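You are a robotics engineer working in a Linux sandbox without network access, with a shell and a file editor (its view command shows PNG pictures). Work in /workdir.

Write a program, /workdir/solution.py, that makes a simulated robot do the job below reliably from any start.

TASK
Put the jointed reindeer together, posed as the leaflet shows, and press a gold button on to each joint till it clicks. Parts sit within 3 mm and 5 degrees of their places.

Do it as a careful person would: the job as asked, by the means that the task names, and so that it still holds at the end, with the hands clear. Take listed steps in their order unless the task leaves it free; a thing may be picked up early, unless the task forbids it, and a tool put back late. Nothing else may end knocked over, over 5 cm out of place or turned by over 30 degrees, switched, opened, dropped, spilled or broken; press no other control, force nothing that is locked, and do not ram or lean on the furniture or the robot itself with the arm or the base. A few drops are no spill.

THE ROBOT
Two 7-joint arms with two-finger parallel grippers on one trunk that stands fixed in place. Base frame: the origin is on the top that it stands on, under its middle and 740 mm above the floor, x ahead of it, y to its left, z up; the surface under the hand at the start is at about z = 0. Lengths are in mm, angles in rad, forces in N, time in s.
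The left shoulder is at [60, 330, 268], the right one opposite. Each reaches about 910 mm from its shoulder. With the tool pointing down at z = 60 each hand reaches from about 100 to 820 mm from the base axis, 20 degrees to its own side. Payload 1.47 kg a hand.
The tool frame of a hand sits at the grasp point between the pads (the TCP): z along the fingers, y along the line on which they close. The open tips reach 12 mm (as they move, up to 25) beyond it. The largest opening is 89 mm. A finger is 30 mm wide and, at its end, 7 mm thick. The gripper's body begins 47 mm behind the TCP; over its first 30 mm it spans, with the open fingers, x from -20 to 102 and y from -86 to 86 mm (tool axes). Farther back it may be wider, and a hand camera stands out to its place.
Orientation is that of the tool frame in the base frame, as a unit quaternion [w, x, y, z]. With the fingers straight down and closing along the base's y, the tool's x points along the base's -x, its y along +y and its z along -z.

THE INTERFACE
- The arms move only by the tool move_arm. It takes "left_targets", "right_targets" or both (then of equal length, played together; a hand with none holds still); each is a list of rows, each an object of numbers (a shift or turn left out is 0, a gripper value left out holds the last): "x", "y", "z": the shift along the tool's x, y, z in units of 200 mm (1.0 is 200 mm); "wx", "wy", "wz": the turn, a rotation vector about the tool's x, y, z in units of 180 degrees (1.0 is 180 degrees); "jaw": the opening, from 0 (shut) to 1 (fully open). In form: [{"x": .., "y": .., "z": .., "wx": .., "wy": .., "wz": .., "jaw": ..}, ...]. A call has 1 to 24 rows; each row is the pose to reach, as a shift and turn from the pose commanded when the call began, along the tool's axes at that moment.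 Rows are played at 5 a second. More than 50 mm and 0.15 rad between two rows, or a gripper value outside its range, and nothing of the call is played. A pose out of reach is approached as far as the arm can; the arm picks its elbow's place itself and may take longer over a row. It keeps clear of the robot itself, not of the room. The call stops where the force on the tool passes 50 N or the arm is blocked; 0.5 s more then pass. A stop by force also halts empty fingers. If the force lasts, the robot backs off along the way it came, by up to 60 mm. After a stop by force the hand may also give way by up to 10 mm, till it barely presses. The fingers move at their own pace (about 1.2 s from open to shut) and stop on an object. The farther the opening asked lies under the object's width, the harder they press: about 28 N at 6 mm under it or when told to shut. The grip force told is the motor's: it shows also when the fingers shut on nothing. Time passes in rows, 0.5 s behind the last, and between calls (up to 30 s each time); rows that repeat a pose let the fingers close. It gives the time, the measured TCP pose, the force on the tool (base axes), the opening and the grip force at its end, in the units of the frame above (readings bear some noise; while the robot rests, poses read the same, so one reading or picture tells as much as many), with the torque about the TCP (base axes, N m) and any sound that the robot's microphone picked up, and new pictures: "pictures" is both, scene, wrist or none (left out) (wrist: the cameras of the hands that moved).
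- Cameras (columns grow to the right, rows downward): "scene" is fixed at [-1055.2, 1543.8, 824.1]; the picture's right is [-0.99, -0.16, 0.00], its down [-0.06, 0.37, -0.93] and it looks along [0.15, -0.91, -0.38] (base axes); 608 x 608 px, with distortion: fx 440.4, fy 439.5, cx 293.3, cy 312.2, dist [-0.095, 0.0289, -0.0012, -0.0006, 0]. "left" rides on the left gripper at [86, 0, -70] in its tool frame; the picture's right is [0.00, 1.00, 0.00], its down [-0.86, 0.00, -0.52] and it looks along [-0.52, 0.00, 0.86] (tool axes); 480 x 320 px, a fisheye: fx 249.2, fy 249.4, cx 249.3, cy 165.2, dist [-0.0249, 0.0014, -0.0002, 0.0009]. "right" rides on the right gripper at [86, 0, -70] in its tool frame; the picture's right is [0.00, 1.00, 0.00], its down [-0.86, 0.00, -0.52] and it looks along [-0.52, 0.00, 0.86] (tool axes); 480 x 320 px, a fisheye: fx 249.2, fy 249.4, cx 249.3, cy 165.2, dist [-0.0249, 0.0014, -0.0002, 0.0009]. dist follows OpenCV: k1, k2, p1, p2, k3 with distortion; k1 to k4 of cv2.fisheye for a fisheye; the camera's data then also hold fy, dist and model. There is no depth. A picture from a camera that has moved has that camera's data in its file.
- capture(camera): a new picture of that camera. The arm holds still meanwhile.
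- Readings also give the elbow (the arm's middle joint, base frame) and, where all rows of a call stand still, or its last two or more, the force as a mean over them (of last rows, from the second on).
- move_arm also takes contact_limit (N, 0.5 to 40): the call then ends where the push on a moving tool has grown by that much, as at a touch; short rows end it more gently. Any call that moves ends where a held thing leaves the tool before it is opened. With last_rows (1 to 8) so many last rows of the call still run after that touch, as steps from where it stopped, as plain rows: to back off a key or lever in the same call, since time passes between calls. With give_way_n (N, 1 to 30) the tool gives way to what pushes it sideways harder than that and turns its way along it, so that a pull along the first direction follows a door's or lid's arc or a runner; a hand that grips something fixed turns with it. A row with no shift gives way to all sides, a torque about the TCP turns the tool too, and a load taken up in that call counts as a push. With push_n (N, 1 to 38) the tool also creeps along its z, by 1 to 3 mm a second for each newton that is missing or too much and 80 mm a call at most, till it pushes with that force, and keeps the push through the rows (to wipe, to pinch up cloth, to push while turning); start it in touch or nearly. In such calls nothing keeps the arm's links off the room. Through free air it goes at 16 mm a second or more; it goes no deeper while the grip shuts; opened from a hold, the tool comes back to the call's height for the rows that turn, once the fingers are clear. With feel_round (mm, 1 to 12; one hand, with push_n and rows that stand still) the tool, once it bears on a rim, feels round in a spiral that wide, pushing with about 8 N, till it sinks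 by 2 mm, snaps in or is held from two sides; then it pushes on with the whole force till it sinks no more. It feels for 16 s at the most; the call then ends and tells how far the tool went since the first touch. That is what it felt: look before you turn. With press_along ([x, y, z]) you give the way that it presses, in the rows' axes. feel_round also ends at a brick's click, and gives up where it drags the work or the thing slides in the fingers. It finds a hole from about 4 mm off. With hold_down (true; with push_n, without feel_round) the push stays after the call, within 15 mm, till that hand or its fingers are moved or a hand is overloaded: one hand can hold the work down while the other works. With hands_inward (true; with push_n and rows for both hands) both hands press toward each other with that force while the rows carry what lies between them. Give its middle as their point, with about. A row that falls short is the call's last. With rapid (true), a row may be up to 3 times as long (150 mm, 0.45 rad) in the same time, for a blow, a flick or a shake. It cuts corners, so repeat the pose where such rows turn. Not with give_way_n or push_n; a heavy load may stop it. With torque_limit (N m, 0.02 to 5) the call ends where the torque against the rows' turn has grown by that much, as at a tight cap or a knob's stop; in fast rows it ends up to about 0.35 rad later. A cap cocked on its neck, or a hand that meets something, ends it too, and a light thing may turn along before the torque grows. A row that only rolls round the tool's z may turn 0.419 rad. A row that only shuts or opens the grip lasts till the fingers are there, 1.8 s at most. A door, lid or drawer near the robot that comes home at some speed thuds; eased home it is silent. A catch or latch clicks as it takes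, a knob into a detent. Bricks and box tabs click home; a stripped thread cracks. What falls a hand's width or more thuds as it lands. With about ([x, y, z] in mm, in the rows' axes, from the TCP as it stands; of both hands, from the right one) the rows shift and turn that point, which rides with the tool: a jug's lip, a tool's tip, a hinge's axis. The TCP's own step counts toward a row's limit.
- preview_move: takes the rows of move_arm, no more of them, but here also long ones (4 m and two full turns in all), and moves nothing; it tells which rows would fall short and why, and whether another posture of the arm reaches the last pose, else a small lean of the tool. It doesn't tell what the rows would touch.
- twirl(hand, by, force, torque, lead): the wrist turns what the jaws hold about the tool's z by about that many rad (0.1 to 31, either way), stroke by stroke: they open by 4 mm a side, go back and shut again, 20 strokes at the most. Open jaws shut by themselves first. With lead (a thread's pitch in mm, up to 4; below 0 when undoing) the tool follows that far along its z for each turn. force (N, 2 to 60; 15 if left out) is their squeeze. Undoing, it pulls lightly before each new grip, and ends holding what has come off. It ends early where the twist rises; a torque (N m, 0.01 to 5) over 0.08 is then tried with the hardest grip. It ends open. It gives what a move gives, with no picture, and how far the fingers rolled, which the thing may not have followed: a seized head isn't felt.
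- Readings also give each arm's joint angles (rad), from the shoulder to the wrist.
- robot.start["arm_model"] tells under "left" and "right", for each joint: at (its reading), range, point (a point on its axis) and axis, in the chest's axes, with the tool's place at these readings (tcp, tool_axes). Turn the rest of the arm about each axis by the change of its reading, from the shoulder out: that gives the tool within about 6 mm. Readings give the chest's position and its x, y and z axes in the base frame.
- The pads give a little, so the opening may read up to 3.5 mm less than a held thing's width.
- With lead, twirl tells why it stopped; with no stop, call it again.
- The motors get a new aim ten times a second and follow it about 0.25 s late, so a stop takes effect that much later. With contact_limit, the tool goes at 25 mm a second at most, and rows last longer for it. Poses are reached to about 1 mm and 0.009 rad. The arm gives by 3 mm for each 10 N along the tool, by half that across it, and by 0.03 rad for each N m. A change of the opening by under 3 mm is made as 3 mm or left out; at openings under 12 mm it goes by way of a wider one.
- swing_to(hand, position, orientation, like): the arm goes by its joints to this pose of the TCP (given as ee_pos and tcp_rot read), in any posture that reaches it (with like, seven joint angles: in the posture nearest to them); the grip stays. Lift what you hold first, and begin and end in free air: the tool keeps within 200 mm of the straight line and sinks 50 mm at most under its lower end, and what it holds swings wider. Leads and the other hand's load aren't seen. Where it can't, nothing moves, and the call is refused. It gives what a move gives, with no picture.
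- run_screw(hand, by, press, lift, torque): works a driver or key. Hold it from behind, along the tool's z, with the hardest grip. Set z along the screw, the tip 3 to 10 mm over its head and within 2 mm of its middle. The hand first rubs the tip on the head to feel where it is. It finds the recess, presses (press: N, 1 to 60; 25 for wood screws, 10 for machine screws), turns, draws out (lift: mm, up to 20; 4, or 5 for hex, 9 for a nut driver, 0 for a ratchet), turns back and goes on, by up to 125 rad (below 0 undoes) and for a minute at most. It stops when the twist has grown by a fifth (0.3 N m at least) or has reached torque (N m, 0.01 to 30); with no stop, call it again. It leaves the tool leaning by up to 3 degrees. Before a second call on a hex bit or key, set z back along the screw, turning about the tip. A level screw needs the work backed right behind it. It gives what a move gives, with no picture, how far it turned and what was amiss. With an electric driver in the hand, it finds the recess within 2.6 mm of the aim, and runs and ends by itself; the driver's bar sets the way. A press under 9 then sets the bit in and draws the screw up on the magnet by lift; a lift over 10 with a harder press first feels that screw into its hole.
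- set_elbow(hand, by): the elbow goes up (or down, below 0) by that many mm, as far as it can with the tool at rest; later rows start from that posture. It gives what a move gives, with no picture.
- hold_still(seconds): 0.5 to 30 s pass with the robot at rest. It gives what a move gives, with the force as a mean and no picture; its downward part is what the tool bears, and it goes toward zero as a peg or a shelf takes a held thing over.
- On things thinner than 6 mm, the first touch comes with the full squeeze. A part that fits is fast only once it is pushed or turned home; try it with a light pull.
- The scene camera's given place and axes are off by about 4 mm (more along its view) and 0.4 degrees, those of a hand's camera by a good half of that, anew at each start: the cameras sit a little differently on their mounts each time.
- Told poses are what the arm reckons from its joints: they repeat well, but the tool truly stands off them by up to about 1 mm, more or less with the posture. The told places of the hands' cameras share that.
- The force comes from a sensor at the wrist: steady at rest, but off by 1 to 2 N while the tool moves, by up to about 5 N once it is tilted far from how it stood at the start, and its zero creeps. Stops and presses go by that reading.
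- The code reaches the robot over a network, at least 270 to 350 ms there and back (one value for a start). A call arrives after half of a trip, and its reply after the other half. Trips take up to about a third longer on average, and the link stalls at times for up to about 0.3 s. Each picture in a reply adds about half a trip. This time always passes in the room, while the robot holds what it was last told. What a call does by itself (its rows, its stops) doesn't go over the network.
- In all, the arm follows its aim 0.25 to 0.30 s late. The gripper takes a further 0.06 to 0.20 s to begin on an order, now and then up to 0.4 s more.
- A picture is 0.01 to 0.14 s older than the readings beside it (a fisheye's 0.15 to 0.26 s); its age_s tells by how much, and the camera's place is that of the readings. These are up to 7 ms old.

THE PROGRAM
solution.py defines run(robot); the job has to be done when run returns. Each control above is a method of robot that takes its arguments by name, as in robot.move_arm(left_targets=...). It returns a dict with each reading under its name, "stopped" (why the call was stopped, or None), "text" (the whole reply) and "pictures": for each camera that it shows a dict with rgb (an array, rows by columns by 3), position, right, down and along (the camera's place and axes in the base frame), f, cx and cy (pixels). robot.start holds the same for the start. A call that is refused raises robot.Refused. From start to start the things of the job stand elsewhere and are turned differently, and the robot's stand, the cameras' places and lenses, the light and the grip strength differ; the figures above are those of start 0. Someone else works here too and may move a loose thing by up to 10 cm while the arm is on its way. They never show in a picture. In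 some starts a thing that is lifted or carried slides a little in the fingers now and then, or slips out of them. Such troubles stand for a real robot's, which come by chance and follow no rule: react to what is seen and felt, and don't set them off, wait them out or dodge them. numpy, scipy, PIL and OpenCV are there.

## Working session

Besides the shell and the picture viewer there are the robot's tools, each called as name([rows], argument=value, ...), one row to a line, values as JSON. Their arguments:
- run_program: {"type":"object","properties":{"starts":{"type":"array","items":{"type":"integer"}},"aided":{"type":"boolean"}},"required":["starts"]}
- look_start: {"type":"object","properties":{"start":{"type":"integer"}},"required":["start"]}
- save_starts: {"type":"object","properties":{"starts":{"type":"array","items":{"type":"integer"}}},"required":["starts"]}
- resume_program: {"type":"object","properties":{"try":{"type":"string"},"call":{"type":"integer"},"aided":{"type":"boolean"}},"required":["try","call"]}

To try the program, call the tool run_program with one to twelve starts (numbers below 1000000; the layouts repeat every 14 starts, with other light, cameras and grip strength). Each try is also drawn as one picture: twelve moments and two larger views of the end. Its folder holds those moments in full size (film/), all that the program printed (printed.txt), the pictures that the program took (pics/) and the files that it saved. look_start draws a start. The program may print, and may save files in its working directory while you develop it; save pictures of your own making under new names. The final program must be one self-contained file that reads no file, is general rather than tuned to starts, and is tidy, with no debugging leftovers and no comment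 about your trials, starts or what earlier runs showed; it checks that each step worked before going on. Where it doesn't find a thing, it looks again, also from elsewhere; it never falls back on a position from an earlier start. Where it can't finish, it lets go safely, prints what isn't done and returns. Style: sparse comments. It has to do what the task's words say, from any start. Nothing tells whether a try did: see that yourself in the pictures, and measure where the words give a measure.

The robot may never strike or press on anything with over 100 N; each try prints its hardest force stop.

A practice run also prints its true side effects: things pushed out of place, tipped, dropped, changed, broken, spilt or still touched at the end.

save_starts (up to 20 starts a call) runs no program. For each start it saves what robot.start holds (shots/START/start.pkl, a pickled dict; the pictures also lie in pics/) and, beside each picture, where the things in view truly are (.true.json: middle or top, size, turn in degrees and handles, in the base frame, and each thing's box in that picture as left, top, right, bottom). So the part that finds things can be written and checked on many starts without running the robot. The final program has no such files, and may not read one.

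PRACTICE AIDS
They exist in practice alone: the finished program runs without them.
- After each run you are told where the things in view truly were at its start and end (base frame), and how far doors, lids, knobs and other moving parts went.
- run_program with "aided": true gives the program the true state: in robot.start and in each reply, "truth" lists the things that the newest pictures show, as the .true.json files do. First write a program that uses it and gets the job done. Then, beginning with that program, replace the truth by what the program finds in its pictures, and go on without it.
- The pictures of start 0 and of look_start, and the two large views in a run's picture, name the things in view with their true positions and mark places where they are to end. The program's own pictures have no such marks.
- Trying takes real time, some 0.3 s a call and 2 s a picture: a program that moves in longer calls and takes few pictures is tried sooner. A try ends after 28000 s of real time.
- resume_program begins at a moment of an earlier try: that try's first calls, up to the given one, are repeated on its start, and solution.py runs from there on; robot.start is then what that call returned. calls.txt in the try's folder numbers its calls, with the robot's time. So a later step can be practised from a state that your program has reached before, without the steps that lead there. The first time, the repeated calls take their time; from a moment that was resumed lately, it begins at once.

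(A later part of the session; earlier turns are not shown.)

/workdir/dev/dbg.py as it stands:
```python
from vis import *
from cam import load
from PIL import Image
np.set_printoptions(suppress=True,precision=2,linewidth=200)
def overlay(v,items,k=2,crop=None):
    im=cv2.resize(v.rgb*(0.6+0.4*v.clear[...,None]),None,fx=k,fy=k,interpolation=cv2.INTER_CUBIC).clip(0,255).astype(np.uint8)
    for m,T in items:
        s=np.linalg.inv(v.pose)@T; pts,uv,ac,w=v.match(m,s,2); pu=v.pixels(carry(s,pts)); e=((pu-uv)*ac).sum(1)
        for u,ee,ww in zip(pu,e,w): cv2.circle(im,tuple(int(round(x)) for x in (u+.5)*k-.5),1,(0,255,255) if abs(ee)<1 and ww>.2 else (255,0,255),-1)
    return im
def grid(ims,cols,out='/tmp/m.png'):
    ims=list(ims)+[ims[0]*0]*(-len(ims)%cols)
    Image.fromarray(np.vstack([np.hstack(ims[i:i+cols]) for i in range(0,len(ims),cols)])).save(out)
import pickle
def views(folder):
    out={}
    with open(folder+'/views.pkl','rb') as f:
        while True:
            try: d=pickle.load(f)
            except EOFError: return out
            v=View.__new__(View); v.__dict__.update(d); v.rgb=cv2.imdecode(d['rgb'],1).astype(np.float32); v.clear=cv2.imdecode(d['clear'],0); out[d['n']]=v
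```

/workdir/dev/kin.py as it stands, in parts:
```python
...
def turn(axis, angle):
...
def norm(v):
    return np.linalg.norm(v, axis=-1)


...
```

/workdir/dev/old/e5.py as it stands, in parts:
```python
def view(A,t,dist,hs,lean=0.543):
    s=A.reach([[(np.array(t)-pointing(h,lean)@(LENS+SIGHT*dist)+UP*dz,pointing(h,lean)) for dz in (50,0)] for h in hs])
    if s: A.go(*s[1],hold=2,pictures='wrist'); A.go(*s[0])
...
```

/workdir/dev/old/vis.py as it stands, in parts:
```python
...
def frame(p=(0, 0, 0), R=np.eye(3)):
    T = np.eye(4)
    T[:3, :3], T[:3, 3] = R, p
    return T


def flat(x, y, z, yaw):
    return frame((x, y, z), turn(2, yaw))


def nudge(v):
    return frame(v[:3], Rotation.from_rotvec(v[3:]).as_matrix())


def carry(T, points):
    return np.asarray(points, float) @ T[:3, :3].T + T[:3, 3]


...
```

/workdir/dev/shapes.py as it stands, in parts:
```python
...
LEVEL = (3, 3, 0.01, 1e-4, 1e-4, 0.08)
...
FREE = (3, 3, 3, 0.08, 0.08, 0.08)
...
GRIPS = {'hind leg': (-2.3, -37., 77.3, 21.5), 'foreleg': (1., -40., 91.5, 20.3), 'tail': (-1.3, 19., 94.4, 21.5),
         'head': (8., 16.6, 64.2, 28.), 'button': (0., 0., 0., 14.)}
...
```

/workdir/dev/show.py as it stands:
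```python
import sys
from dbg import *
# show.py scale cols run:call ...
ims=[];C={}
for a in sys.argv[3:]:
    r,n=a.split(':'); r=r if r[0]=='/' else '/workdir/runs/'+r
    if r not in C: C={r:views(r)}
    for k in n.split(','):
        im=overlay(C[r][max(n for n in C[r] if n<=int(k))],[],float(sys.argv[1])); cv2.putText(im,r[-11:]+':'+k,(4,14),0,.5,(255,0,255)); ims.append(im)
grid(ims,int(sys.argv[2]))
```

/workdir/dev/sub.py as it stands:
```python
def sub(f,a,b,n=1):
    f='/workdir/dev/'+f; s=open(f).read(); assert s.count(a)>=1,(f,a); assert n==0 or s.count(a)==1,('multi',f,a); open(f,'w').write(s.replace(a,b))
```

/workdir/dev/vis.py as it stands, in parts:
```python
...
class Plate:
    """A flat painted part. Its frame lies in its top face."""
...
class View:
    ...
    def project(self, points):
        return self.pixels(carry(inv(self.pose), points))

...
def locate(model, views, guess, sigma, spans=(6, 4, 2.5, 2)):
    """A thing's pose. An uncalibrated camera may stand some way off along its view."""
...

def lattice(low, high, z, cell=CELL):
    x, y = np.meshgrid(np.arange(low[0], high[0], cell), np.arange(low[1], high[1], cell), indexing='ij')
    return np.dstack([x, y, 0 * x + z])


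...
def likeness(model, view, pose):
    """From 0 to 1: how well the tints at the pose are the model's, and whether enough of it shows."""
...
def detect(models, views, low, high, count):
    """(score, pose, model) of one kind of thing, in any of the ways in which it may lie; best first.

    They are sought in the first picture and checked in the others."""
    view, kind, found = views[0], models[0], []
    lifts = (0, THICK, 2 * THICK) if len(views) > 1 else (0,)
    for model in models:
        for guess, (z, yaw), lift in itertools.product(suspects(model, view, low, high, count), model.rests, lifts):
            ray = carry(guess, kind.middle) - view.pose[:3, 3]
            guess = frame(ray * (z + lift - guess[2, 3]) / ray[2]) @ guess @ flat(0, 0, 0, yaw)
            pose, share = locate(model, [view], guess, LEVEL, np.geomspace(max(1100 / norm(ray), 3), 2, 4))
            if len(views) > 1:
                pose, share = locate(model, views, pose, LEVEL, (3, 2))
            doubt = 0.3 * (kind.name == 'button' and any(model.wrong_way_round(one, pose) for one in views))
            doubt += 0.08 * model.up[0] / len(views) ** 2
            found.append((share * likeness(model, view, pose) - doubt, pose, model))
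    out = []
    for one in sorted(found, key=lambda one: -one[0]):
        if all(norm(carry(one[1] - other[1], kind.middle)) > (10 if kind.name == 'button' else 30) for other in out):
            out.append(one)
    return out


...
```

View /tmp/m.png

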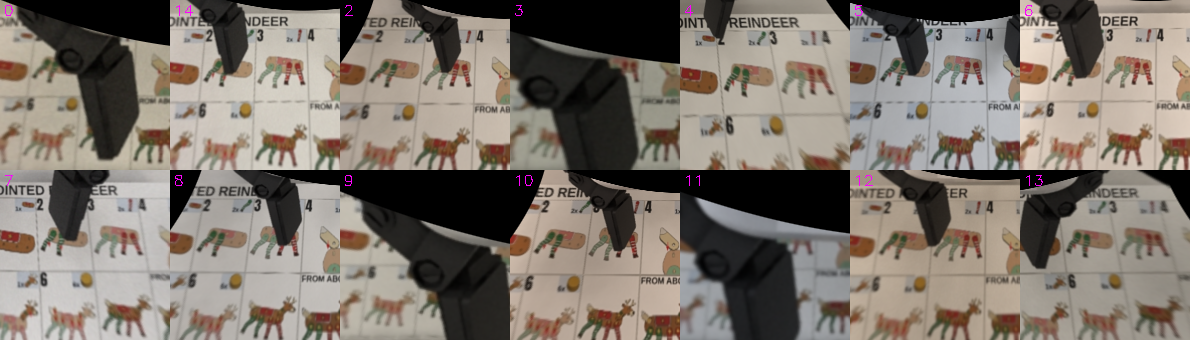

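run_program(starts=[197,199,200,201,203,205])

```text
start 197: the program ran to its end; ended at 812 s after 426 calls; force stops 0; side effects: none; picture: runs/033_start197/film.png
truly, at the start (base frame, mm): reindeer body middle [144.0, -75.0, 7.0], turned 93.0 degrees; reindeer hind leg middle [215.0, -455.0, 14.0], turned 91.0 degrees; reindeer hind leg middle [213.0, -341.0, 14.0], turned 91.0 degrees; reindeer foreleg middle [214.0, -397.0, 14.0], turned 91.0 degrees; reindeer foreleg middle [212.0, -283.0, 14.0], turned 91.0 degrees; reindeer tail middle [231.0, 81.0, 14.0], turned 91.0 degrees; reindeer head middle [214.0, 177.0, 14.0], turned 91.0 degrees; snap button middle [288.0, 18.0, 5.0], turned 99.0 degrees; snap button middle [288.0, -201.0, 5.0], turned 69.0 degrees; snap button middle [312.0, 105.0, 5.0], turned 107.0 degrees; snap button middle [331.0, -169.0, 5.0], turned 91.0 degrees; snap button middle [368.0, 130.0, 5.0], turned 87.0 degrees; snap button middle [372.0, -349.0, 5.0], turned 56.0 degrees; ribbed rest middle [218.0, 137.0, 6.0], turned -179.0 degrees; ribbed rest middle [214.0, -369.0, 6.0], turned -179.0 degrees
truly, at the end (base frame, mm): reindeer body middle [178.0, -91.0, 7.0], turned 78.0 degrees; reindeer hind leg middle [231.0, -125.0, 5.0], turned 78.0 degrees; reindeer hind leg middle [216.0, -172.0, 5.0], turned 57.0 degrees; reindeer foreleg middle [246.0, -27.0, 5.0], turned 103.0 degrees; reindeer foreleg middle [241.0, -78.0, 5.0], turned 79.0 degrees; reindeer tail middle [126.0, -156.0, 13.0], turned 13.0 degrees; reindeer head middle [214.0, 177.0, 14.0], turned 91.0 degrees; snap button middle [288.0, 18.0, 5.0], turned 99.0 degrees; snap button middle [288.0, -201.0, 5.0], turned 69.0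 degrees; snap button middle [312.0, 105.0, 5.0], turned 107.0 degrees; snap button middle [331.0, -169.0, 5.0], turned 91.0 degrees; snap button middle [368.0, 130.0, 5.0], turned 87.0 degrees; snap button middle [372.0, -349.0, 5.0], turned 56.0 degrees; ribbed rest middle [214.0, -369.0, 6.0], turned -179.0 degrees; ribbed rest middle [218.0, 137.0, 6.0], turned -179.0 degrees
truly, parts that move: red mailer right inner wall turns from 90 (shut) to 0 (open) degrees: 0 at the start, 0 to 0 on the way, 0 at the end; red mailer right back ear turns from 90 (shut) to 0 (open) degrees: 0 at the start, 0 to 0 on the way, 0 at the end; red mailer right outer wall turns from 90 (shut) to 0 (open) degrees: -0 at the start, -0 to -0 on the way, -0 at the end; red mailer right lid wing turns from 90 (shut) to 0 (open) degrees: 0 at the start, 0 to 0 on the way, 0 at the end; red mailer right wall top turns from 90 (shut) to 0 (open) degrees: 0 at the start, 0 to 0 on the way, 0 at the end; red mailer right front ear turns from 90 (shut) to 0 (open) degrees: -0 at the start, -0 to -0 on the way, -0 at the end
Trying again: stopped in row 2 (right hand): the held thing left the tool; the commanded pose is now the measured one
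Trying again: the fingers missed
Trying again: no loose tail is to be seen
Trying again: out of reach
Trying again: out of reach
Trying again: no loose tail is to be seen
Not done: tail, head, button on the hind leg, button on the hind leg, button on the foreleg, button on the foreleg, button on the tail, button on the head

start 199: the program ran to its end; ended at 1046 s after 518 calls; force stops 0; side effects: none; picture: runs/033_start199/film.png
truly, at the start (base frame, mm): reindeer body middle [192.0, -386.0, 7.0], turned -108.0 degrees; reindeer hind leg middle [140.0, -57.0, 14.0], turned -73.0 degrees; reindeer hind leg middle [173.0, -166.0, 14.0], turned -73.0 degrees; reindeer foreleg middle [156.0, -113.0, 14.0], turned -73.0 degrees; reindeer foreleg middle [190.0, -222.0, 14.0], turned -73.0 degrees; reindeer tail middle [209.0, -583.0, 14.0], turned -69.0 degrees; reindeer head middle [258.0, -668.0, 14.0], turned -69.0 degrees; snap button middle [96.0, -607.0, 5.0], turned -118.0 degrees; snap button middle [-3.0, -226.0, 5.0], turned -112.0 degrees; snap button middle [105.0, -661.0, 5.0], turned -124.0 degrees; snap button middle [-7.0, -132.0, 5.0], turned -104.0 degrees; snap button middle [9.0, -523.0, 5.0], turned -127.0 degrees; snap button middle [8.0, -88.0, 5.0], turned -98.0 degrees; ribbed rest middle [240.0, -631.0, 6.0], turned 21.0 degrees; ribbed rest middle [164.0, -139.0, 6.0], turned 17.0 degrees; leaflet middle [513.0, -429.0, 131.0], turned -93.0 degrees
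truly, at the end (base frame, mm): reindeer body middle [271.0, -394.0, 7.0], turned -108.0 degrees; reindeer hind leg middle [221.0, -354.0, 6.0], turned -109.0 degrees; reindeer hind leg middle [242.0, -309.0, 6.0], turned -130.0 degrees; reindeer foreleg middle [196.0, -449.0, 6.0], turned -85.0 degrees; reindeer foreleg middle [206.0, -399.0, 6.0], turned -108.0 degrees; reindeer tail middle [323.0, -328.0, 6.0], turned -58.0 degrees; reindeer head middle [294.0, -498.0, 6.0], turned -117.0 degrees; snap button middle [308.0, -338.0, 13.0], turned -28.0 degrees; snap button middle [259.0, -368.0, 13.0], turned 144.0 degrees; snap button middle [270.0, -458.0, 13.0], turned -94.0 degrees; snap button middle [272.0, -335.0, 13.0], turned 161.0 degrees; snap button middle [236.0, -445.0, 13.0], turned -157.0 degrees; snap button middle [245.0, -411.0, 13.0], turned 110.0 degrees; gift tag bundle middle [237.0, 375.0, 11.0], turned -86.0 degrees; leaflet middle [513.0, -429.0, 131.0], turned -93.0 degrees; red mailer right lid wing middle [253.0, 494.0, 1.0], turned to 0.0 degrees (shut 90.0, open 0.0)
truly, parts that move: red mailer right lid wing turns from 90 (shut) to 0 (open) degrees: 0 at the start, 0 to 0 on the way, 0 at the end; red mailer right back ear turns from 90 (shut) to 0 (open) degrees: 0 at the start, 0 to 0 on the way, 0 at the end; red mailer right inner wall turns from 90 (shut) to 0 (open) degrees: 0 at the start, 0 to 0 on the way, 0 at the end; red mailer right wall top turns from 90 (shut) to 0 (open) degrees: 0 at the start, 0 to 0 on the way, 0 at the end; red mailer right outer wall turns from 90 (shut) to 0 (open) degrees: -0 at the start, -0 to -0 on the way, -0 at the end; red mailer tuck flap turns from 90 (shut) to 0 (open) degrees: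 -0 at the start, -0 to -0 on the way, -0 at the end
Trying again: the button is not where it was
The reindeer is finished.

start 200: the program ran to its end; ended at 838 s after 460 calls; force stops 0; side effects: none; picture: runs/033_start200/film.png
truly, at the start (base frame, mm): reindeer body middle [214.0, -278.0, 7.0], turned -57.0 degrees; reindeer hind leg middle [234.0, 38.0, 14.0], turned -98.0 degrees; reindeer hind leg middle [218.0, -75.0, 14.0], turned -98.0 degrees; reindeer foreleg middle [225.0, -19.0, 14.0], turned -98.0 degrees; reindeer foreleg middle [209.0, -132.0, 14.0], turned -98.0 degrees; reindeer tail middle [276.0, -465.0, 14.0], turned -93.0 degrees; reindeer head middle [286.0, -561.0, 14.0], turned -93.0 degrees; snap button middle [92.0, -500.0, 5.0], turned -82.0 degrees; snap button middle [148.0, -575.0, 5.0], turned -60.0 degrees; snap button middle [48.0, -486.0, 5.0], turned -62.0 degrees; snap button middle [20.0, -73.0, 5.0], turned -104.0 degrees; leaflet middle [492.0, -225.0, 131.0], turned -88.0 degrees; ribbed rest middle [221.0, -47.0, 6.0], turned -8.0 degrees; ribbed rest middle [285.0, -521.0, 6.0], turned -3.0 degrees
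truly, at the end (base frame, mm): reindeer body middle [264.0, -262.0, 7.0], turned -86.0 degrees; reindeer hind leg middle [206.0, -193.0, 6.0], turned -108.0 degrees; reindeer hind leg middle [204.0, -244.0, 6.0], turned -86.0 degrees; reindeer foreleg middle [206.0, -291.0, 6.0], turned -84.0 degrees; reindeer foreleg middle [215.0, -341.0, 6.0], turned -61.0 degrees; reindeer tail middle [289.0, -181.0, 6.0], turned -38.0 degrees; reindeer head middle [325.0, -351.0, 6.0], turned -96.0 degrees; snap button middle [287.0, -322.0, 13.0], turned -82.0 degrees; snap button middle [246.0, -287.0, 13.0], turned -94.0 degrees; snap button middle [278.0, -196.0, 13.0], turned 30.0 degrees; snap button middle [243.0, -241.0, 13.0], turned -144.0 degrees; snap button middle [244.0, -206.0, 13.0], turned 57.0 degrees; snap button middle [251.0, -322.0, 13.0], turned 138.0 degrees; leaflet middle [492.0, -225.0, 131.0], turned -88.0 degrees; gift tag bundle middle [237.0, 475.0, 11.0], turned -86.0 degrees; ribbed rest middle [285.0, -521.0, 6.0], turned -3.0 degrees
truly, parts that move: red mailer right lid wing turns from 90 (shut) to 0 (open) degrees: 0 at the start, 0 to 0 on the way, 0 at the end; red mailer right back ear turns from 90 (shut) to 0 (open) degrees: 0 at the start, 0 to 0 on the way, 0 at the end; red mailer right inner wall turns from 90 (shut) to 0 (open) degrees: 0 at the start, 0 to 0 on the way, 0 at the end; red mailer right wall top turns from 90 (shut) to 0 (open) degrees: 0 at the start, 0 to 0 on the way, 0 at the end
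The reindeer is finished.

start 201: the program ran to its end; ended at 1049 s after 535 calls; force stops 0; side effects: none; picture: runs/033_start201/film.png
truly, at the start (base frame, mm): reindeer body middle [140.0, 31.0, 7.0], turned -60.0 degrees; reindeer hind leg middle [230.0, 372.0, 14.0], turned -97.0 degrees; reindeer hind leg middle [216.0, 259.0, 14.0], turned -97.0 degrees; reindeer foreleg middle [222.0, 315.0, 14.0], turned -97.0 degrees; reindeer foreleg middle [209.0, 201.0, 14.0], turned -97.0 degrees; reindeer tail middle [194.0, -181.0, 14.0], turned -75.0 degrees; reindeer head middle [234.0, -270.0, 14.0], turned -75.0 degrees; snap button middle [-17.0, -106.0, 5.0], turned -86.0 degrees; snap button middle [72.0, 182.0, 5.0], turned -63.0 degrees; snap button middle [89.0, -137.0, 5.0], turned -53.0 degrees; snap button middle [37.0, 248.0, 5.0], turned -84.0 degrees; snap button middle [74.0, -201.0, 5.0], turned -104.0 degrees; snap button middle [78.0, 215.0, 5.0], turned -85.0 degrees; leaflet middle [517.0, -46.0, 131.0], turned -95.0 degrees; ribbed rest middle [219.0, 287.0, 6.0], turned -7.0 degrees; ribbed rest middle [221.0, -232.0, 6.0], turned 15.0 degrees
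truly, at the end (base frame, mm): reindeer body middle [212.0, 43.0, 7.0], turned -61.0 degrees; reindeer hind leg middle [131.0, 80.0, 6.0], turned -84.0 degrees; reindeer hind leg middle [150.0, 34.0, 6.0], turned -62.0 degrees; reindeer foreleg middle [202.0, -49.0, 6.0], turned -38.0 degrees; reindeer foreleg middle [172.0, -7.0, 6.0], turned -61.0 degrees; reindeer tail middle [199.0, 126.0, 6.0], turned -11.0 degrees; reindeer head middle [306.0, -10.0, 5.0], turned -69.0 degrees; snap button middle [185.0, 52.0, 13.0], turned -56.0 degrees; snap button middle [207.0, 12.0, 13.0], turned 117.0 degrees; snap button middle [259.0, -2.0, 13.0], turned 157.0 degrees; snap button middle [226.0, -17.0, 13.0], turned 5.0 degrees; snap button middle [197.0, 108.0, 13.0], turned 75.0 degrees; snap button middle [170.0, 84.0, 13.0], turned 133.0 degrees; ribbed rest middle [219.0, 287.0, 6.0], turned -7.0 degrees; ribbed rest middle [221.0, -232.0, 6.0], turned 15.0 degrees; leaflet middle [517.0, -46.0, 131.0], turned -95.0 degrees
The reindeer is finished.

start 203: the program ran to its end; ended at 1037 s after 527 calls; force stops 0; side effects: none; picture: runs/033_start203/film.png
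truly, at the start (base frame, mm): reindeer body middle [186.0, -363.0, 7.0], turned -91.0 degrees; reindeer hind leg middle [169.0, -49.0, 14.0], turned -103.0 degrees; reindeer hind leg middle [144.0, -160.0, 14.0], turned -103.0 degrees; reindeer foreleg middle [156.0, -105.0, 14.0], turned -103.0 degrees; reindeer foreleg middle [130.0, -216.0, 14.0], turned -103.0 degrees; reindeer tail middle [174.0, -605.0, 14.0], turned -98.0 degrees; reindeer head middle [177.0, -702.0, 14.0], turned -98.0 degrees; snap button middle [176.0, -509.0, 5.0], turned -101.0 degrees; snap button middle [-13.0, -244.0, 5.0], turned -65.0 degrees; snap button middle [31.0, -474.0, 5.0], turned -77.0 degrees; snap button middle [23.0, -200.0, 5.0], turned -69.0 degrees; snap button middle [-7.0, -562.0, 5.0], turned -68.0 degrees; snap button middle [6.0, -111.0, 5.0], turned -86.0 degrees; ribbed rest middle [179.0, -662.0, 6.0], turned -8.0 degrees; leaflet middle [514.0, -256.0, 131.0], turned -89.0 degrees; ribbed rest middle [150.0, -132.0, 6.0], turned -13.0 degrees
truly, at the end (base frame, mm): reindeer body middle [268.0, -451.0, 7.0], turned -92.0 degrees; reindeer hind leg middle [218.0, -377.0, 6.0], turned -115.0 degrees; reindeer hind leg middle [210.0, -427.0, 6.0], turned -93.0 degrees; reindeer foreleg middle [207.0, -473.0, 6.0], turned -94.0 degrees; reindeer foreleg middle [211.0, -525.0, 6.0], turned -69.0 degrees; reindeer tail middle [300.0, -374.0, 6.0], turned -43.0 degrees; reindeer head middle [319.0, -546.0, 5.0], turned -101.0 degrees; snap button middle [249.0, -429.0, 13.0], turned 50.0 degrees; snap button middle [253.0, -394.0, 13.0], turned -119.0 degrees; snap button middle [248.0, -475.0, 13.0], turned 73.0 degrees; snap button middle [289.0, -387.0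, 13.0], turned 141.0 degrees; snap button middle [248.0, -510.0, 13.0], turned -128.0 degrees; snap button middle [284.0, -513.0, 13.0], turned 125.0 degrees; gift tag bundle middle [237.0, 375.0, 11.0], turned -86.0 degrees; leaflet middle [514.0, -256.0, 131.0], turned -89.0 degrees; red mailer right lid wing middle [253.0, 494.0, 1.0], turned to 0.0 degrees (shut 90.0, open 0.0)
truly, parts that move: red mailer right lid wing turns from 90 (shut) to 0 (open) degrees: 0 at the start, 0 to 0 on the way, 0 at the end; red mailer right back ear turns from 90 (shut) to 0 (open) degrees: 0 at the start, 0 to 0 on the way, 0 at the end; red mailer right inner wall turns from 90 (shut) to 0 (open) degrees: 0 at the start, 0 to 0 on the way, 0 at the end; red mailer right wall top turns from 90 (shut) to 0 (open) degrees: 0 at the start, 0 to 0 on the way, 0 at the end; red mailer right outer wall turns from 90 (shut) to 0 (open) degrees: -0 at the start, -0 to -0 on the way, -0 at the end; red mailer tuck flap turns from 90 (shut) to 0 (open) degrees: -0 at the start, -0 to -0 on the way, -0 at the end
Trying again: the pictures of the body do not agree
The reindeer is finished.

start 205: the program ran to its end; ended at 882 s after 465 calls; force stops 0; side effects: none; picture: runs/033_start205/film.png
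truly, at the start (base frame, mm): reindeer body middle [212.0, -362.0, 7.0], turned -119.0 degrees; reindeer hind leg middle [140.0, -7.0, 14.0], turned -75.0 degrees; reindeer hind leg middle [170.0, -117.0, 14.0], turned -75.0 degrees; reindeer foreleg middle [154.0, -63.0, 14.0], turned -75.0 degrees; reindeer foreleg middle [185.0, -173.0, 14.0], turned -75.0 degrees; reindeer tail middle [191.0, -579.0, 14.0], turned -75.0 degrees; reindeer head middle [230.0, -668.0, 14.0], turned -75.0 degrees; snap button middle [-7.0, -467.0, 5.0], turned -128.0 degrees; snap button middle [-15.0, -194.0, 5.0], turned -75.0 degrees; snap button middle [79.0, -656.0, 5.0], turned -76.0 degrees; snap button middle [57.0, -220.0, 5.0], turned -66.0 degrees; snap button middle [-7.0, -605.0, 5.0], turned -102.0 degrees; snap button middle [33.0, -175.0, 5.0], turned -122.0 degrees; ribbed rest middle [217.0, -630.0, 6.0], turned 15.0 degrees; leaflet middle [509.0, -341.0, 131.0], turned -85.0 degrees; ribbed rest middle [162.0, -90.0, 6.0], turned 15.0 degrees
truly, at the end (base frame, mm): reindeer body middle [286.0, -378.0, 7.0], turned -119.0 degrees; reindeer hind leg middle [244.0, -330.0, 6.0], turned -118.0 degrees; reindeer hind leg middle [274.0, -289.0, 6.0], turned -140.0 degrees; reindeer foreleg middle [201.0, -418.0, 6.0], turned -94.0 degrees; reindeer foreleg middle [221.0, -370.0, 6.0], turned -118.0 degrees; reindeer tail middle [350.0, -323.0, 6.0], turned -70.0 degrees; reindeer head middle [287.0, -486.0, 6.0], turned -130.0 degrees; snap button middle [241.0, -421.0, 13.0], turned 22.0 degrees; snap button middle [257.0, -389.0, 13.0], turned -164.0 degrees; snap button middle [333.0, -330.0, 13.0], turned -77.0 degrees; snap button middle [299.0, -320.0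, 13.0], turned -100.0 degrees; snap button middle [272.0, -440.0, 13.0], turned -162.0 degrees; snap button middle [279.0, -349.0, 13.0], turned 90.0 degrees; leaflet middle [509.0, -341.0, 131.0], turned -85.0 degrees; gift tag bundle middle [237.0, 375.0, 11.0], turned -86.0 degrees; red mailer right lid wing middle [253.0, 494.0, 1.0], turned to 0.0 degrees (shut 90.0, open 0.0)
truly, parts that move: red mailer right lid wing turns from 90 (shut) to 0 (open) degrees: 0 at the start, 0 to 0 on the way, 0 at the end; red mailer right back ear turns from 90 (shut) to 0 (open) degrees: 0 at the start, 0 to 0 on the way, 0 at the end; red mailer right inner wall turns from 90 (shut) to 0 (open) degrees: 0 at the start, 0 to 0 on the way, 0 at the end; red mailer right wall top turns from 90 (shut) to 0 (open) degrees: 0 at the start, 0 to 0 on the way, 0 at the end; red mailer right outer wall turns from 90 (shut) to 0 (open) degrees: -0 at the start, -0 to -0 on the way, -0 at the end; red mailer tuck flap turns from 90 (shut) to 0 (open) degrees: -0 at the start, -0 to -0 on the way, -0 at the end
The reindeer is finished.
```

```bash
cd /workdir/runs; awk '/## pick tail/{f=1} f' 033_start197/log.txt | grep -E "## (TROUBLE|found t|pick|thread|held)|stopped|seen tail 0\.[4-9]" | sed -E 's/ +/ /g; s/tilt \[ ?-?0\. -?0\.\]//g; s/## //; s/(\.[0-9][0-9])[0-9]+/\1/g; s/\[ /[/g; s/\[0. 0. 1.\]//' | cut -d' ' -f2- | cut -c1-120 | head -40
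```

```text
76 196 pick tail [0.54 -0.12 0. ] yaw 0.0  0.9 [-1.3 19. 21.57] yaw -85.6 
76 202 held [0.58 0.37 0. ] yaw -0.1  0.97
76 208 right move [132.9 -162. 44.4] err [0.1 -0.3 0.1] f [0.2 -0.1 -0.2] w 0.0 clr 60 time: 404.6 / stopped in row 2 (r
76 208 TROUBLE stopped in row 2 (right hand): the held thing left the tool; the commanded pose is now the measured one
80 219 seen tail 0.78 [140.24 -141.96 4. ] yaw 131.6  
80 219 found tail 0.78 [140.24 -141.96 4. ] yaw 131.6  
80 225 pick tail [-0.54 6.4 0. ] yaw 0.6  0.51 [-2.59 32.73 21.92] yaw -85.6 tilt [-0.6 0. ]
80 225 pick free [139.96 -142.99 9.43] yaw 131.6 tilt [-1.6 -4.4] 0.76
80 230 TROUBLE the fingers missed
86 244 seen tail 0.47 [171.6 -260.1 16. ] yaw 177.5  
89 247 seen tail 0.41 [170.5 -366.21 16. ] yaw -3.6  
89 247 seen tail 0.4 [108.23 -161.79 16. ] yaw -50.7  
90 251 seen tail 0.57 [175.97 -460.59 16. ] yaw -3.0  
90 251 seen tail 0.48 [251.39 -457.95 16. ] yaw -2.7  
90 251 seen tail 0.46 [118.22 -154.19 4. ] yaw -41.9  
90 251 seen tail 0.4 [171.55 -270.97 16. ] yaw 177.3  
91 255 seen tail 0.47 [173.75 -363.24 16. ] yaw 177.2  
91 255 seen tail 0.42 [257.38 -470.03 4. ] yaw -3.0  
94 262 seen tail 0.4 [375.62 -350.87 4. ] yaw -4.4  
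99 276 seen tail 0.43 [168.58 -269.02 4. ] yaw 178.2  
101 281 seen tail 0.4 [237.81 59.09 4. ] yaw -3.5  
101 281 seen tail 0.54 [-40.75 84.29 4. ] yaw 174.0  
103 285 seen tail 0.46 [-35.27 83.36 16. ] yaw 174.1  
106 291 seen tail 0.41 [182.17 -292.41 16. ] yaw 176.6  
109 302 TROUBLE no loose tail is to be seen
112 310 seen tail 0.4 [-44.73 -124.18 4. ] yaw -3.8  
113 314 seen tail 0.42 [115.99 -157.7 4. ] yaw -44.0  
117 320 seen tail 0.43 [108.25 -161.99 16. ] yaw -50.5  
120 327 seen tail 0.4 [171.23 -269.1 4. ] yaw 177.1  
120 327 seen tail 0.4 [175.78 -472.04 4. ] yaw -2.6  
125 340 seen tail 0.47 [-34.38 87.43 16. ] yaw 174.6  
128 344 seen tail 0.45 [-42.86 55.41 16. ] yaw -4.4  
128 344 found tail 0.45 [-42.86 55.41 16. ] yaw -4.4  
130 344 TROUBLE out of reach
135 351 seen tail 0.52 [-44.11 55.3 16. ] yaw -5.4  
135 351 found tail 0.52 [-44.11 55.3 16. ] yaw -5.4  
136 351 TROUBLE out of reach
144 362 seen tail 0.47 [-34.46 90.38 16. ] yaw 174.2  
146 366 seen tail 0.52 [111.74 -163.25 4. ] yaw -50.7  
148 370 seen tail 0.42 [254.95 -388.08 4. ] yaw -3.0  
```

```bash
cd /workdir; awk '$2>=203&&$2<=208||$2>=226&&$2<=231' runs/033_start197/log.txt | cut -c6-130; python3 dev/show.py 1 3 033_start197:219,225,240,244,314,366
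```

```text
 203 right swing [232. 132. 137.] [ 1.54  0.02 -0.29  2.48  0.83  0.2   0.08] dq 0.16 clr 63 time: 396.6
 203 REFUSED right 36.0 [ 1.39  0.02 -0.13  2.48  0.83  0.2   0.08] [ 2.01 -0.16 -0.68  2.63  1.71 -0.2  -0.95] 21.2
 204 right swing [257. 104. 156.] [ 1.7  -0.07 -0.41  2.55  1.27 -0.   -0.43] dq 0.06 clr 62 time: 398.6
 205 right swing [261.  37. 134.] [ 2.01 -0.16 -0.68  2.63  1.71 -0.2  -0.95] dq 0.06 clr 67 time: 400.2
 205 REFUSED right 36.0 [ 1.99 -0.17 -0.66  2.64  1.65 -0.2  -0.89] [ 2.48 -0.35 -1.07  2.77  2.58 -0.61 -1.98] 21.2
 206 right swing [225. -56.  91.] [ 2.23 -0.26 -0.87  2.71  2.12 -0.41 -1.43] dq 0.02 clr 74 time: 402.1
 207 right swing [ 133. -162.   62.] [ 2.48 -0.35 -1.07  2.77  2.58 -0.61 -1.98] dq 0.03 clr 62 time: 403.7
 208 right move [ 132.9 -162.    44.4] err [ 0.1 -0.3  0.1] f [ 0.2 -0.1 -0.2] w 0.0 clr 60 time: 404.6 / stopped in row 2 (r
 208 ## TROUBLE stopped in row 2 (right hand): the held thing left the tool; the commanded pose is now the measured one
 226 right move [ 114.8 -167.5   40.8] err [ 0.1 -0.1  0.3] f [0.2 0.3 0.1] w 33.9 clr 42 time: 435.0
 227 right move [ 115.6 -167.3   28.9] err [-0.2  0.1  0.1] f [0.1 0.1 0.3] w 33.9 clr 42 time: 437.0
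 228 right move [ 115.6 -167.3   28.7] err [-0.2  0.2  0.4] f [-0.1 -0.1  0.4] w 33.9 clr 42 time: 438.0
 229 right move [ 115.6 -167.3   28.7] err [-0.2  0.2  0.4] f [0.  0.2 0.8] w 4.1 clr 42 time: 440.0
 230 right move [ 115.6 -167.3   28.7] err [-0.2  0.2  0.3] f [0.2 0.  0.2] w 29.9 clr 42 time: 441.5
 230 ## TROUBLE the fingers missed
 231 right move [ 115.6 -167.3   48.7] err [0.4 0.2 0.1] f [ 0.1  0.  -0.3] w 29.9 clr 44 time: 442.9
```

View /tmp/m.png

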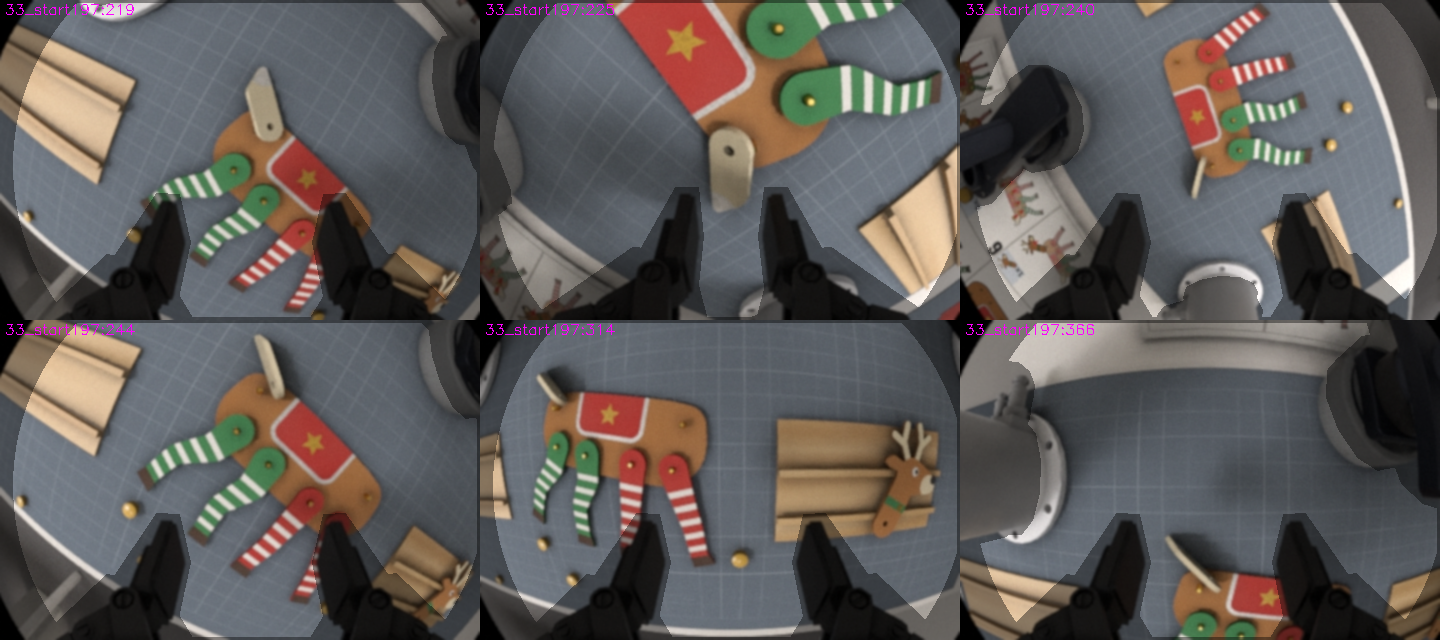

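```bash
cd /workdir/dev; cp job.py job_v33.py; cp vis.py vis_v33.py; cat > /tmp/ed.py <<'EOF'
import sys; sys.path.insert(0,'/workdir/dev')
from sub import sub
sub('vis.py','''def lattice(low''','''def at_height(model, view, pose, z):
    """The pose, slid along the line of sight till the thing's middle is at a height."""
    middle = carry(pose, model.middle)
    ray = middle - view.pose[:3, 3]
    return frame(ray * (z - middle[2]) / ray[2]) @ pose


def locate_aslant(model, views, guess):
    """The pose of a thing that may lie on or lean against another; the guess is a flat one from the first picture."""
    axis, tries = turn(2, np.radians(GRIPS[model.name][2]))[:, 0], []
    for lift, roll in itertools.product((2, 8, 14), (0,) if model.name == 'button' else (0, 0.3, -0.3, 0.6, -0.6)):
        rolled = nudge(np.r_[model.middle, axis * roll]) @ frame(-model.middle)
        pose = at_height(model, views[0], guess, model.height + lift) @ rolled
        tries.append(locate(model, views, pose, FREE, (12, 9, 7, 5, 3, 2)))
    return locate(model, views, max(tries, key=lambda found: found[1])[0], FREE, (5, 3, 2))


def lattice(low''')
sub('vis.py','''            ray = carry(guess, kind.middle) - view.pose[:3, 3]
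            guess = frame(ray * (z + lift - guess[2, 3]) / ray[2]) @ guess @ flat(0, 0, 0, yaw)
            pose, share = locate(model, [view], guess, LEVEL, np.geomspace(max(1100 / norm(ray), 3), 2, 4))
''','''            guess = at_height(model, view, guess, z + lift) @ flat(0, 0, 0, yaw)
            spans = np.geomspace(max(1100 / norm((guess - view.pose)[:3, 3]), 3), 2, 4)
            pose, share = locate(model, [view], guess, LEVEL, spans)
''')
EOF
python3 /tmp/ed.py; cat > /tmp/t6.py <<'EOF'
import sys,time; sys.path.insert(0,'/workdir/dev')
from dbg import *
ims=[]
for a in sys.argv[1:]:
    r,name,n1,n2=a.split(':'); V=views('/workdir/runs/'+r); m=Plate(name); v=[V[int(n1)],V[int(n2)]]
    s,p,_=[f for f in detect([m],v[:1],(-100,-900),(450,500),8) if norm(carry(f[1],m.middle)[:2]-v[1].tool[:2,3])<70][0]; t=time.time(); P,sh=locate_aslant(m,v,p)
    print(a,'%.2f'%s,P[:3,3],np.degrees(np.arcsin(P[2,:2])),'%.2f like %.2f  %.1fs'%(sh,likeness(m,v[1],P),time.time()-t))
    for w in v:
        im=overlay(w,[(m,P)],2); u=(w.project(carry(P,m.middle))*2).astype(int); ims.append(np.pad(im,((170,170),(170,170),(0,0)))[u[1]:u[1]+340,u[0]:u[0]+340].copy())
grid(ims,4)
EOF
python3 /tmp/t6.py 033_start197:tail:219:225
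```

```text
033_start197:tail:219:225 0.80 [ 138.79 -142.31   13.45] [-28.1   -7.51] 0.96 like 0.99  0.3s
```

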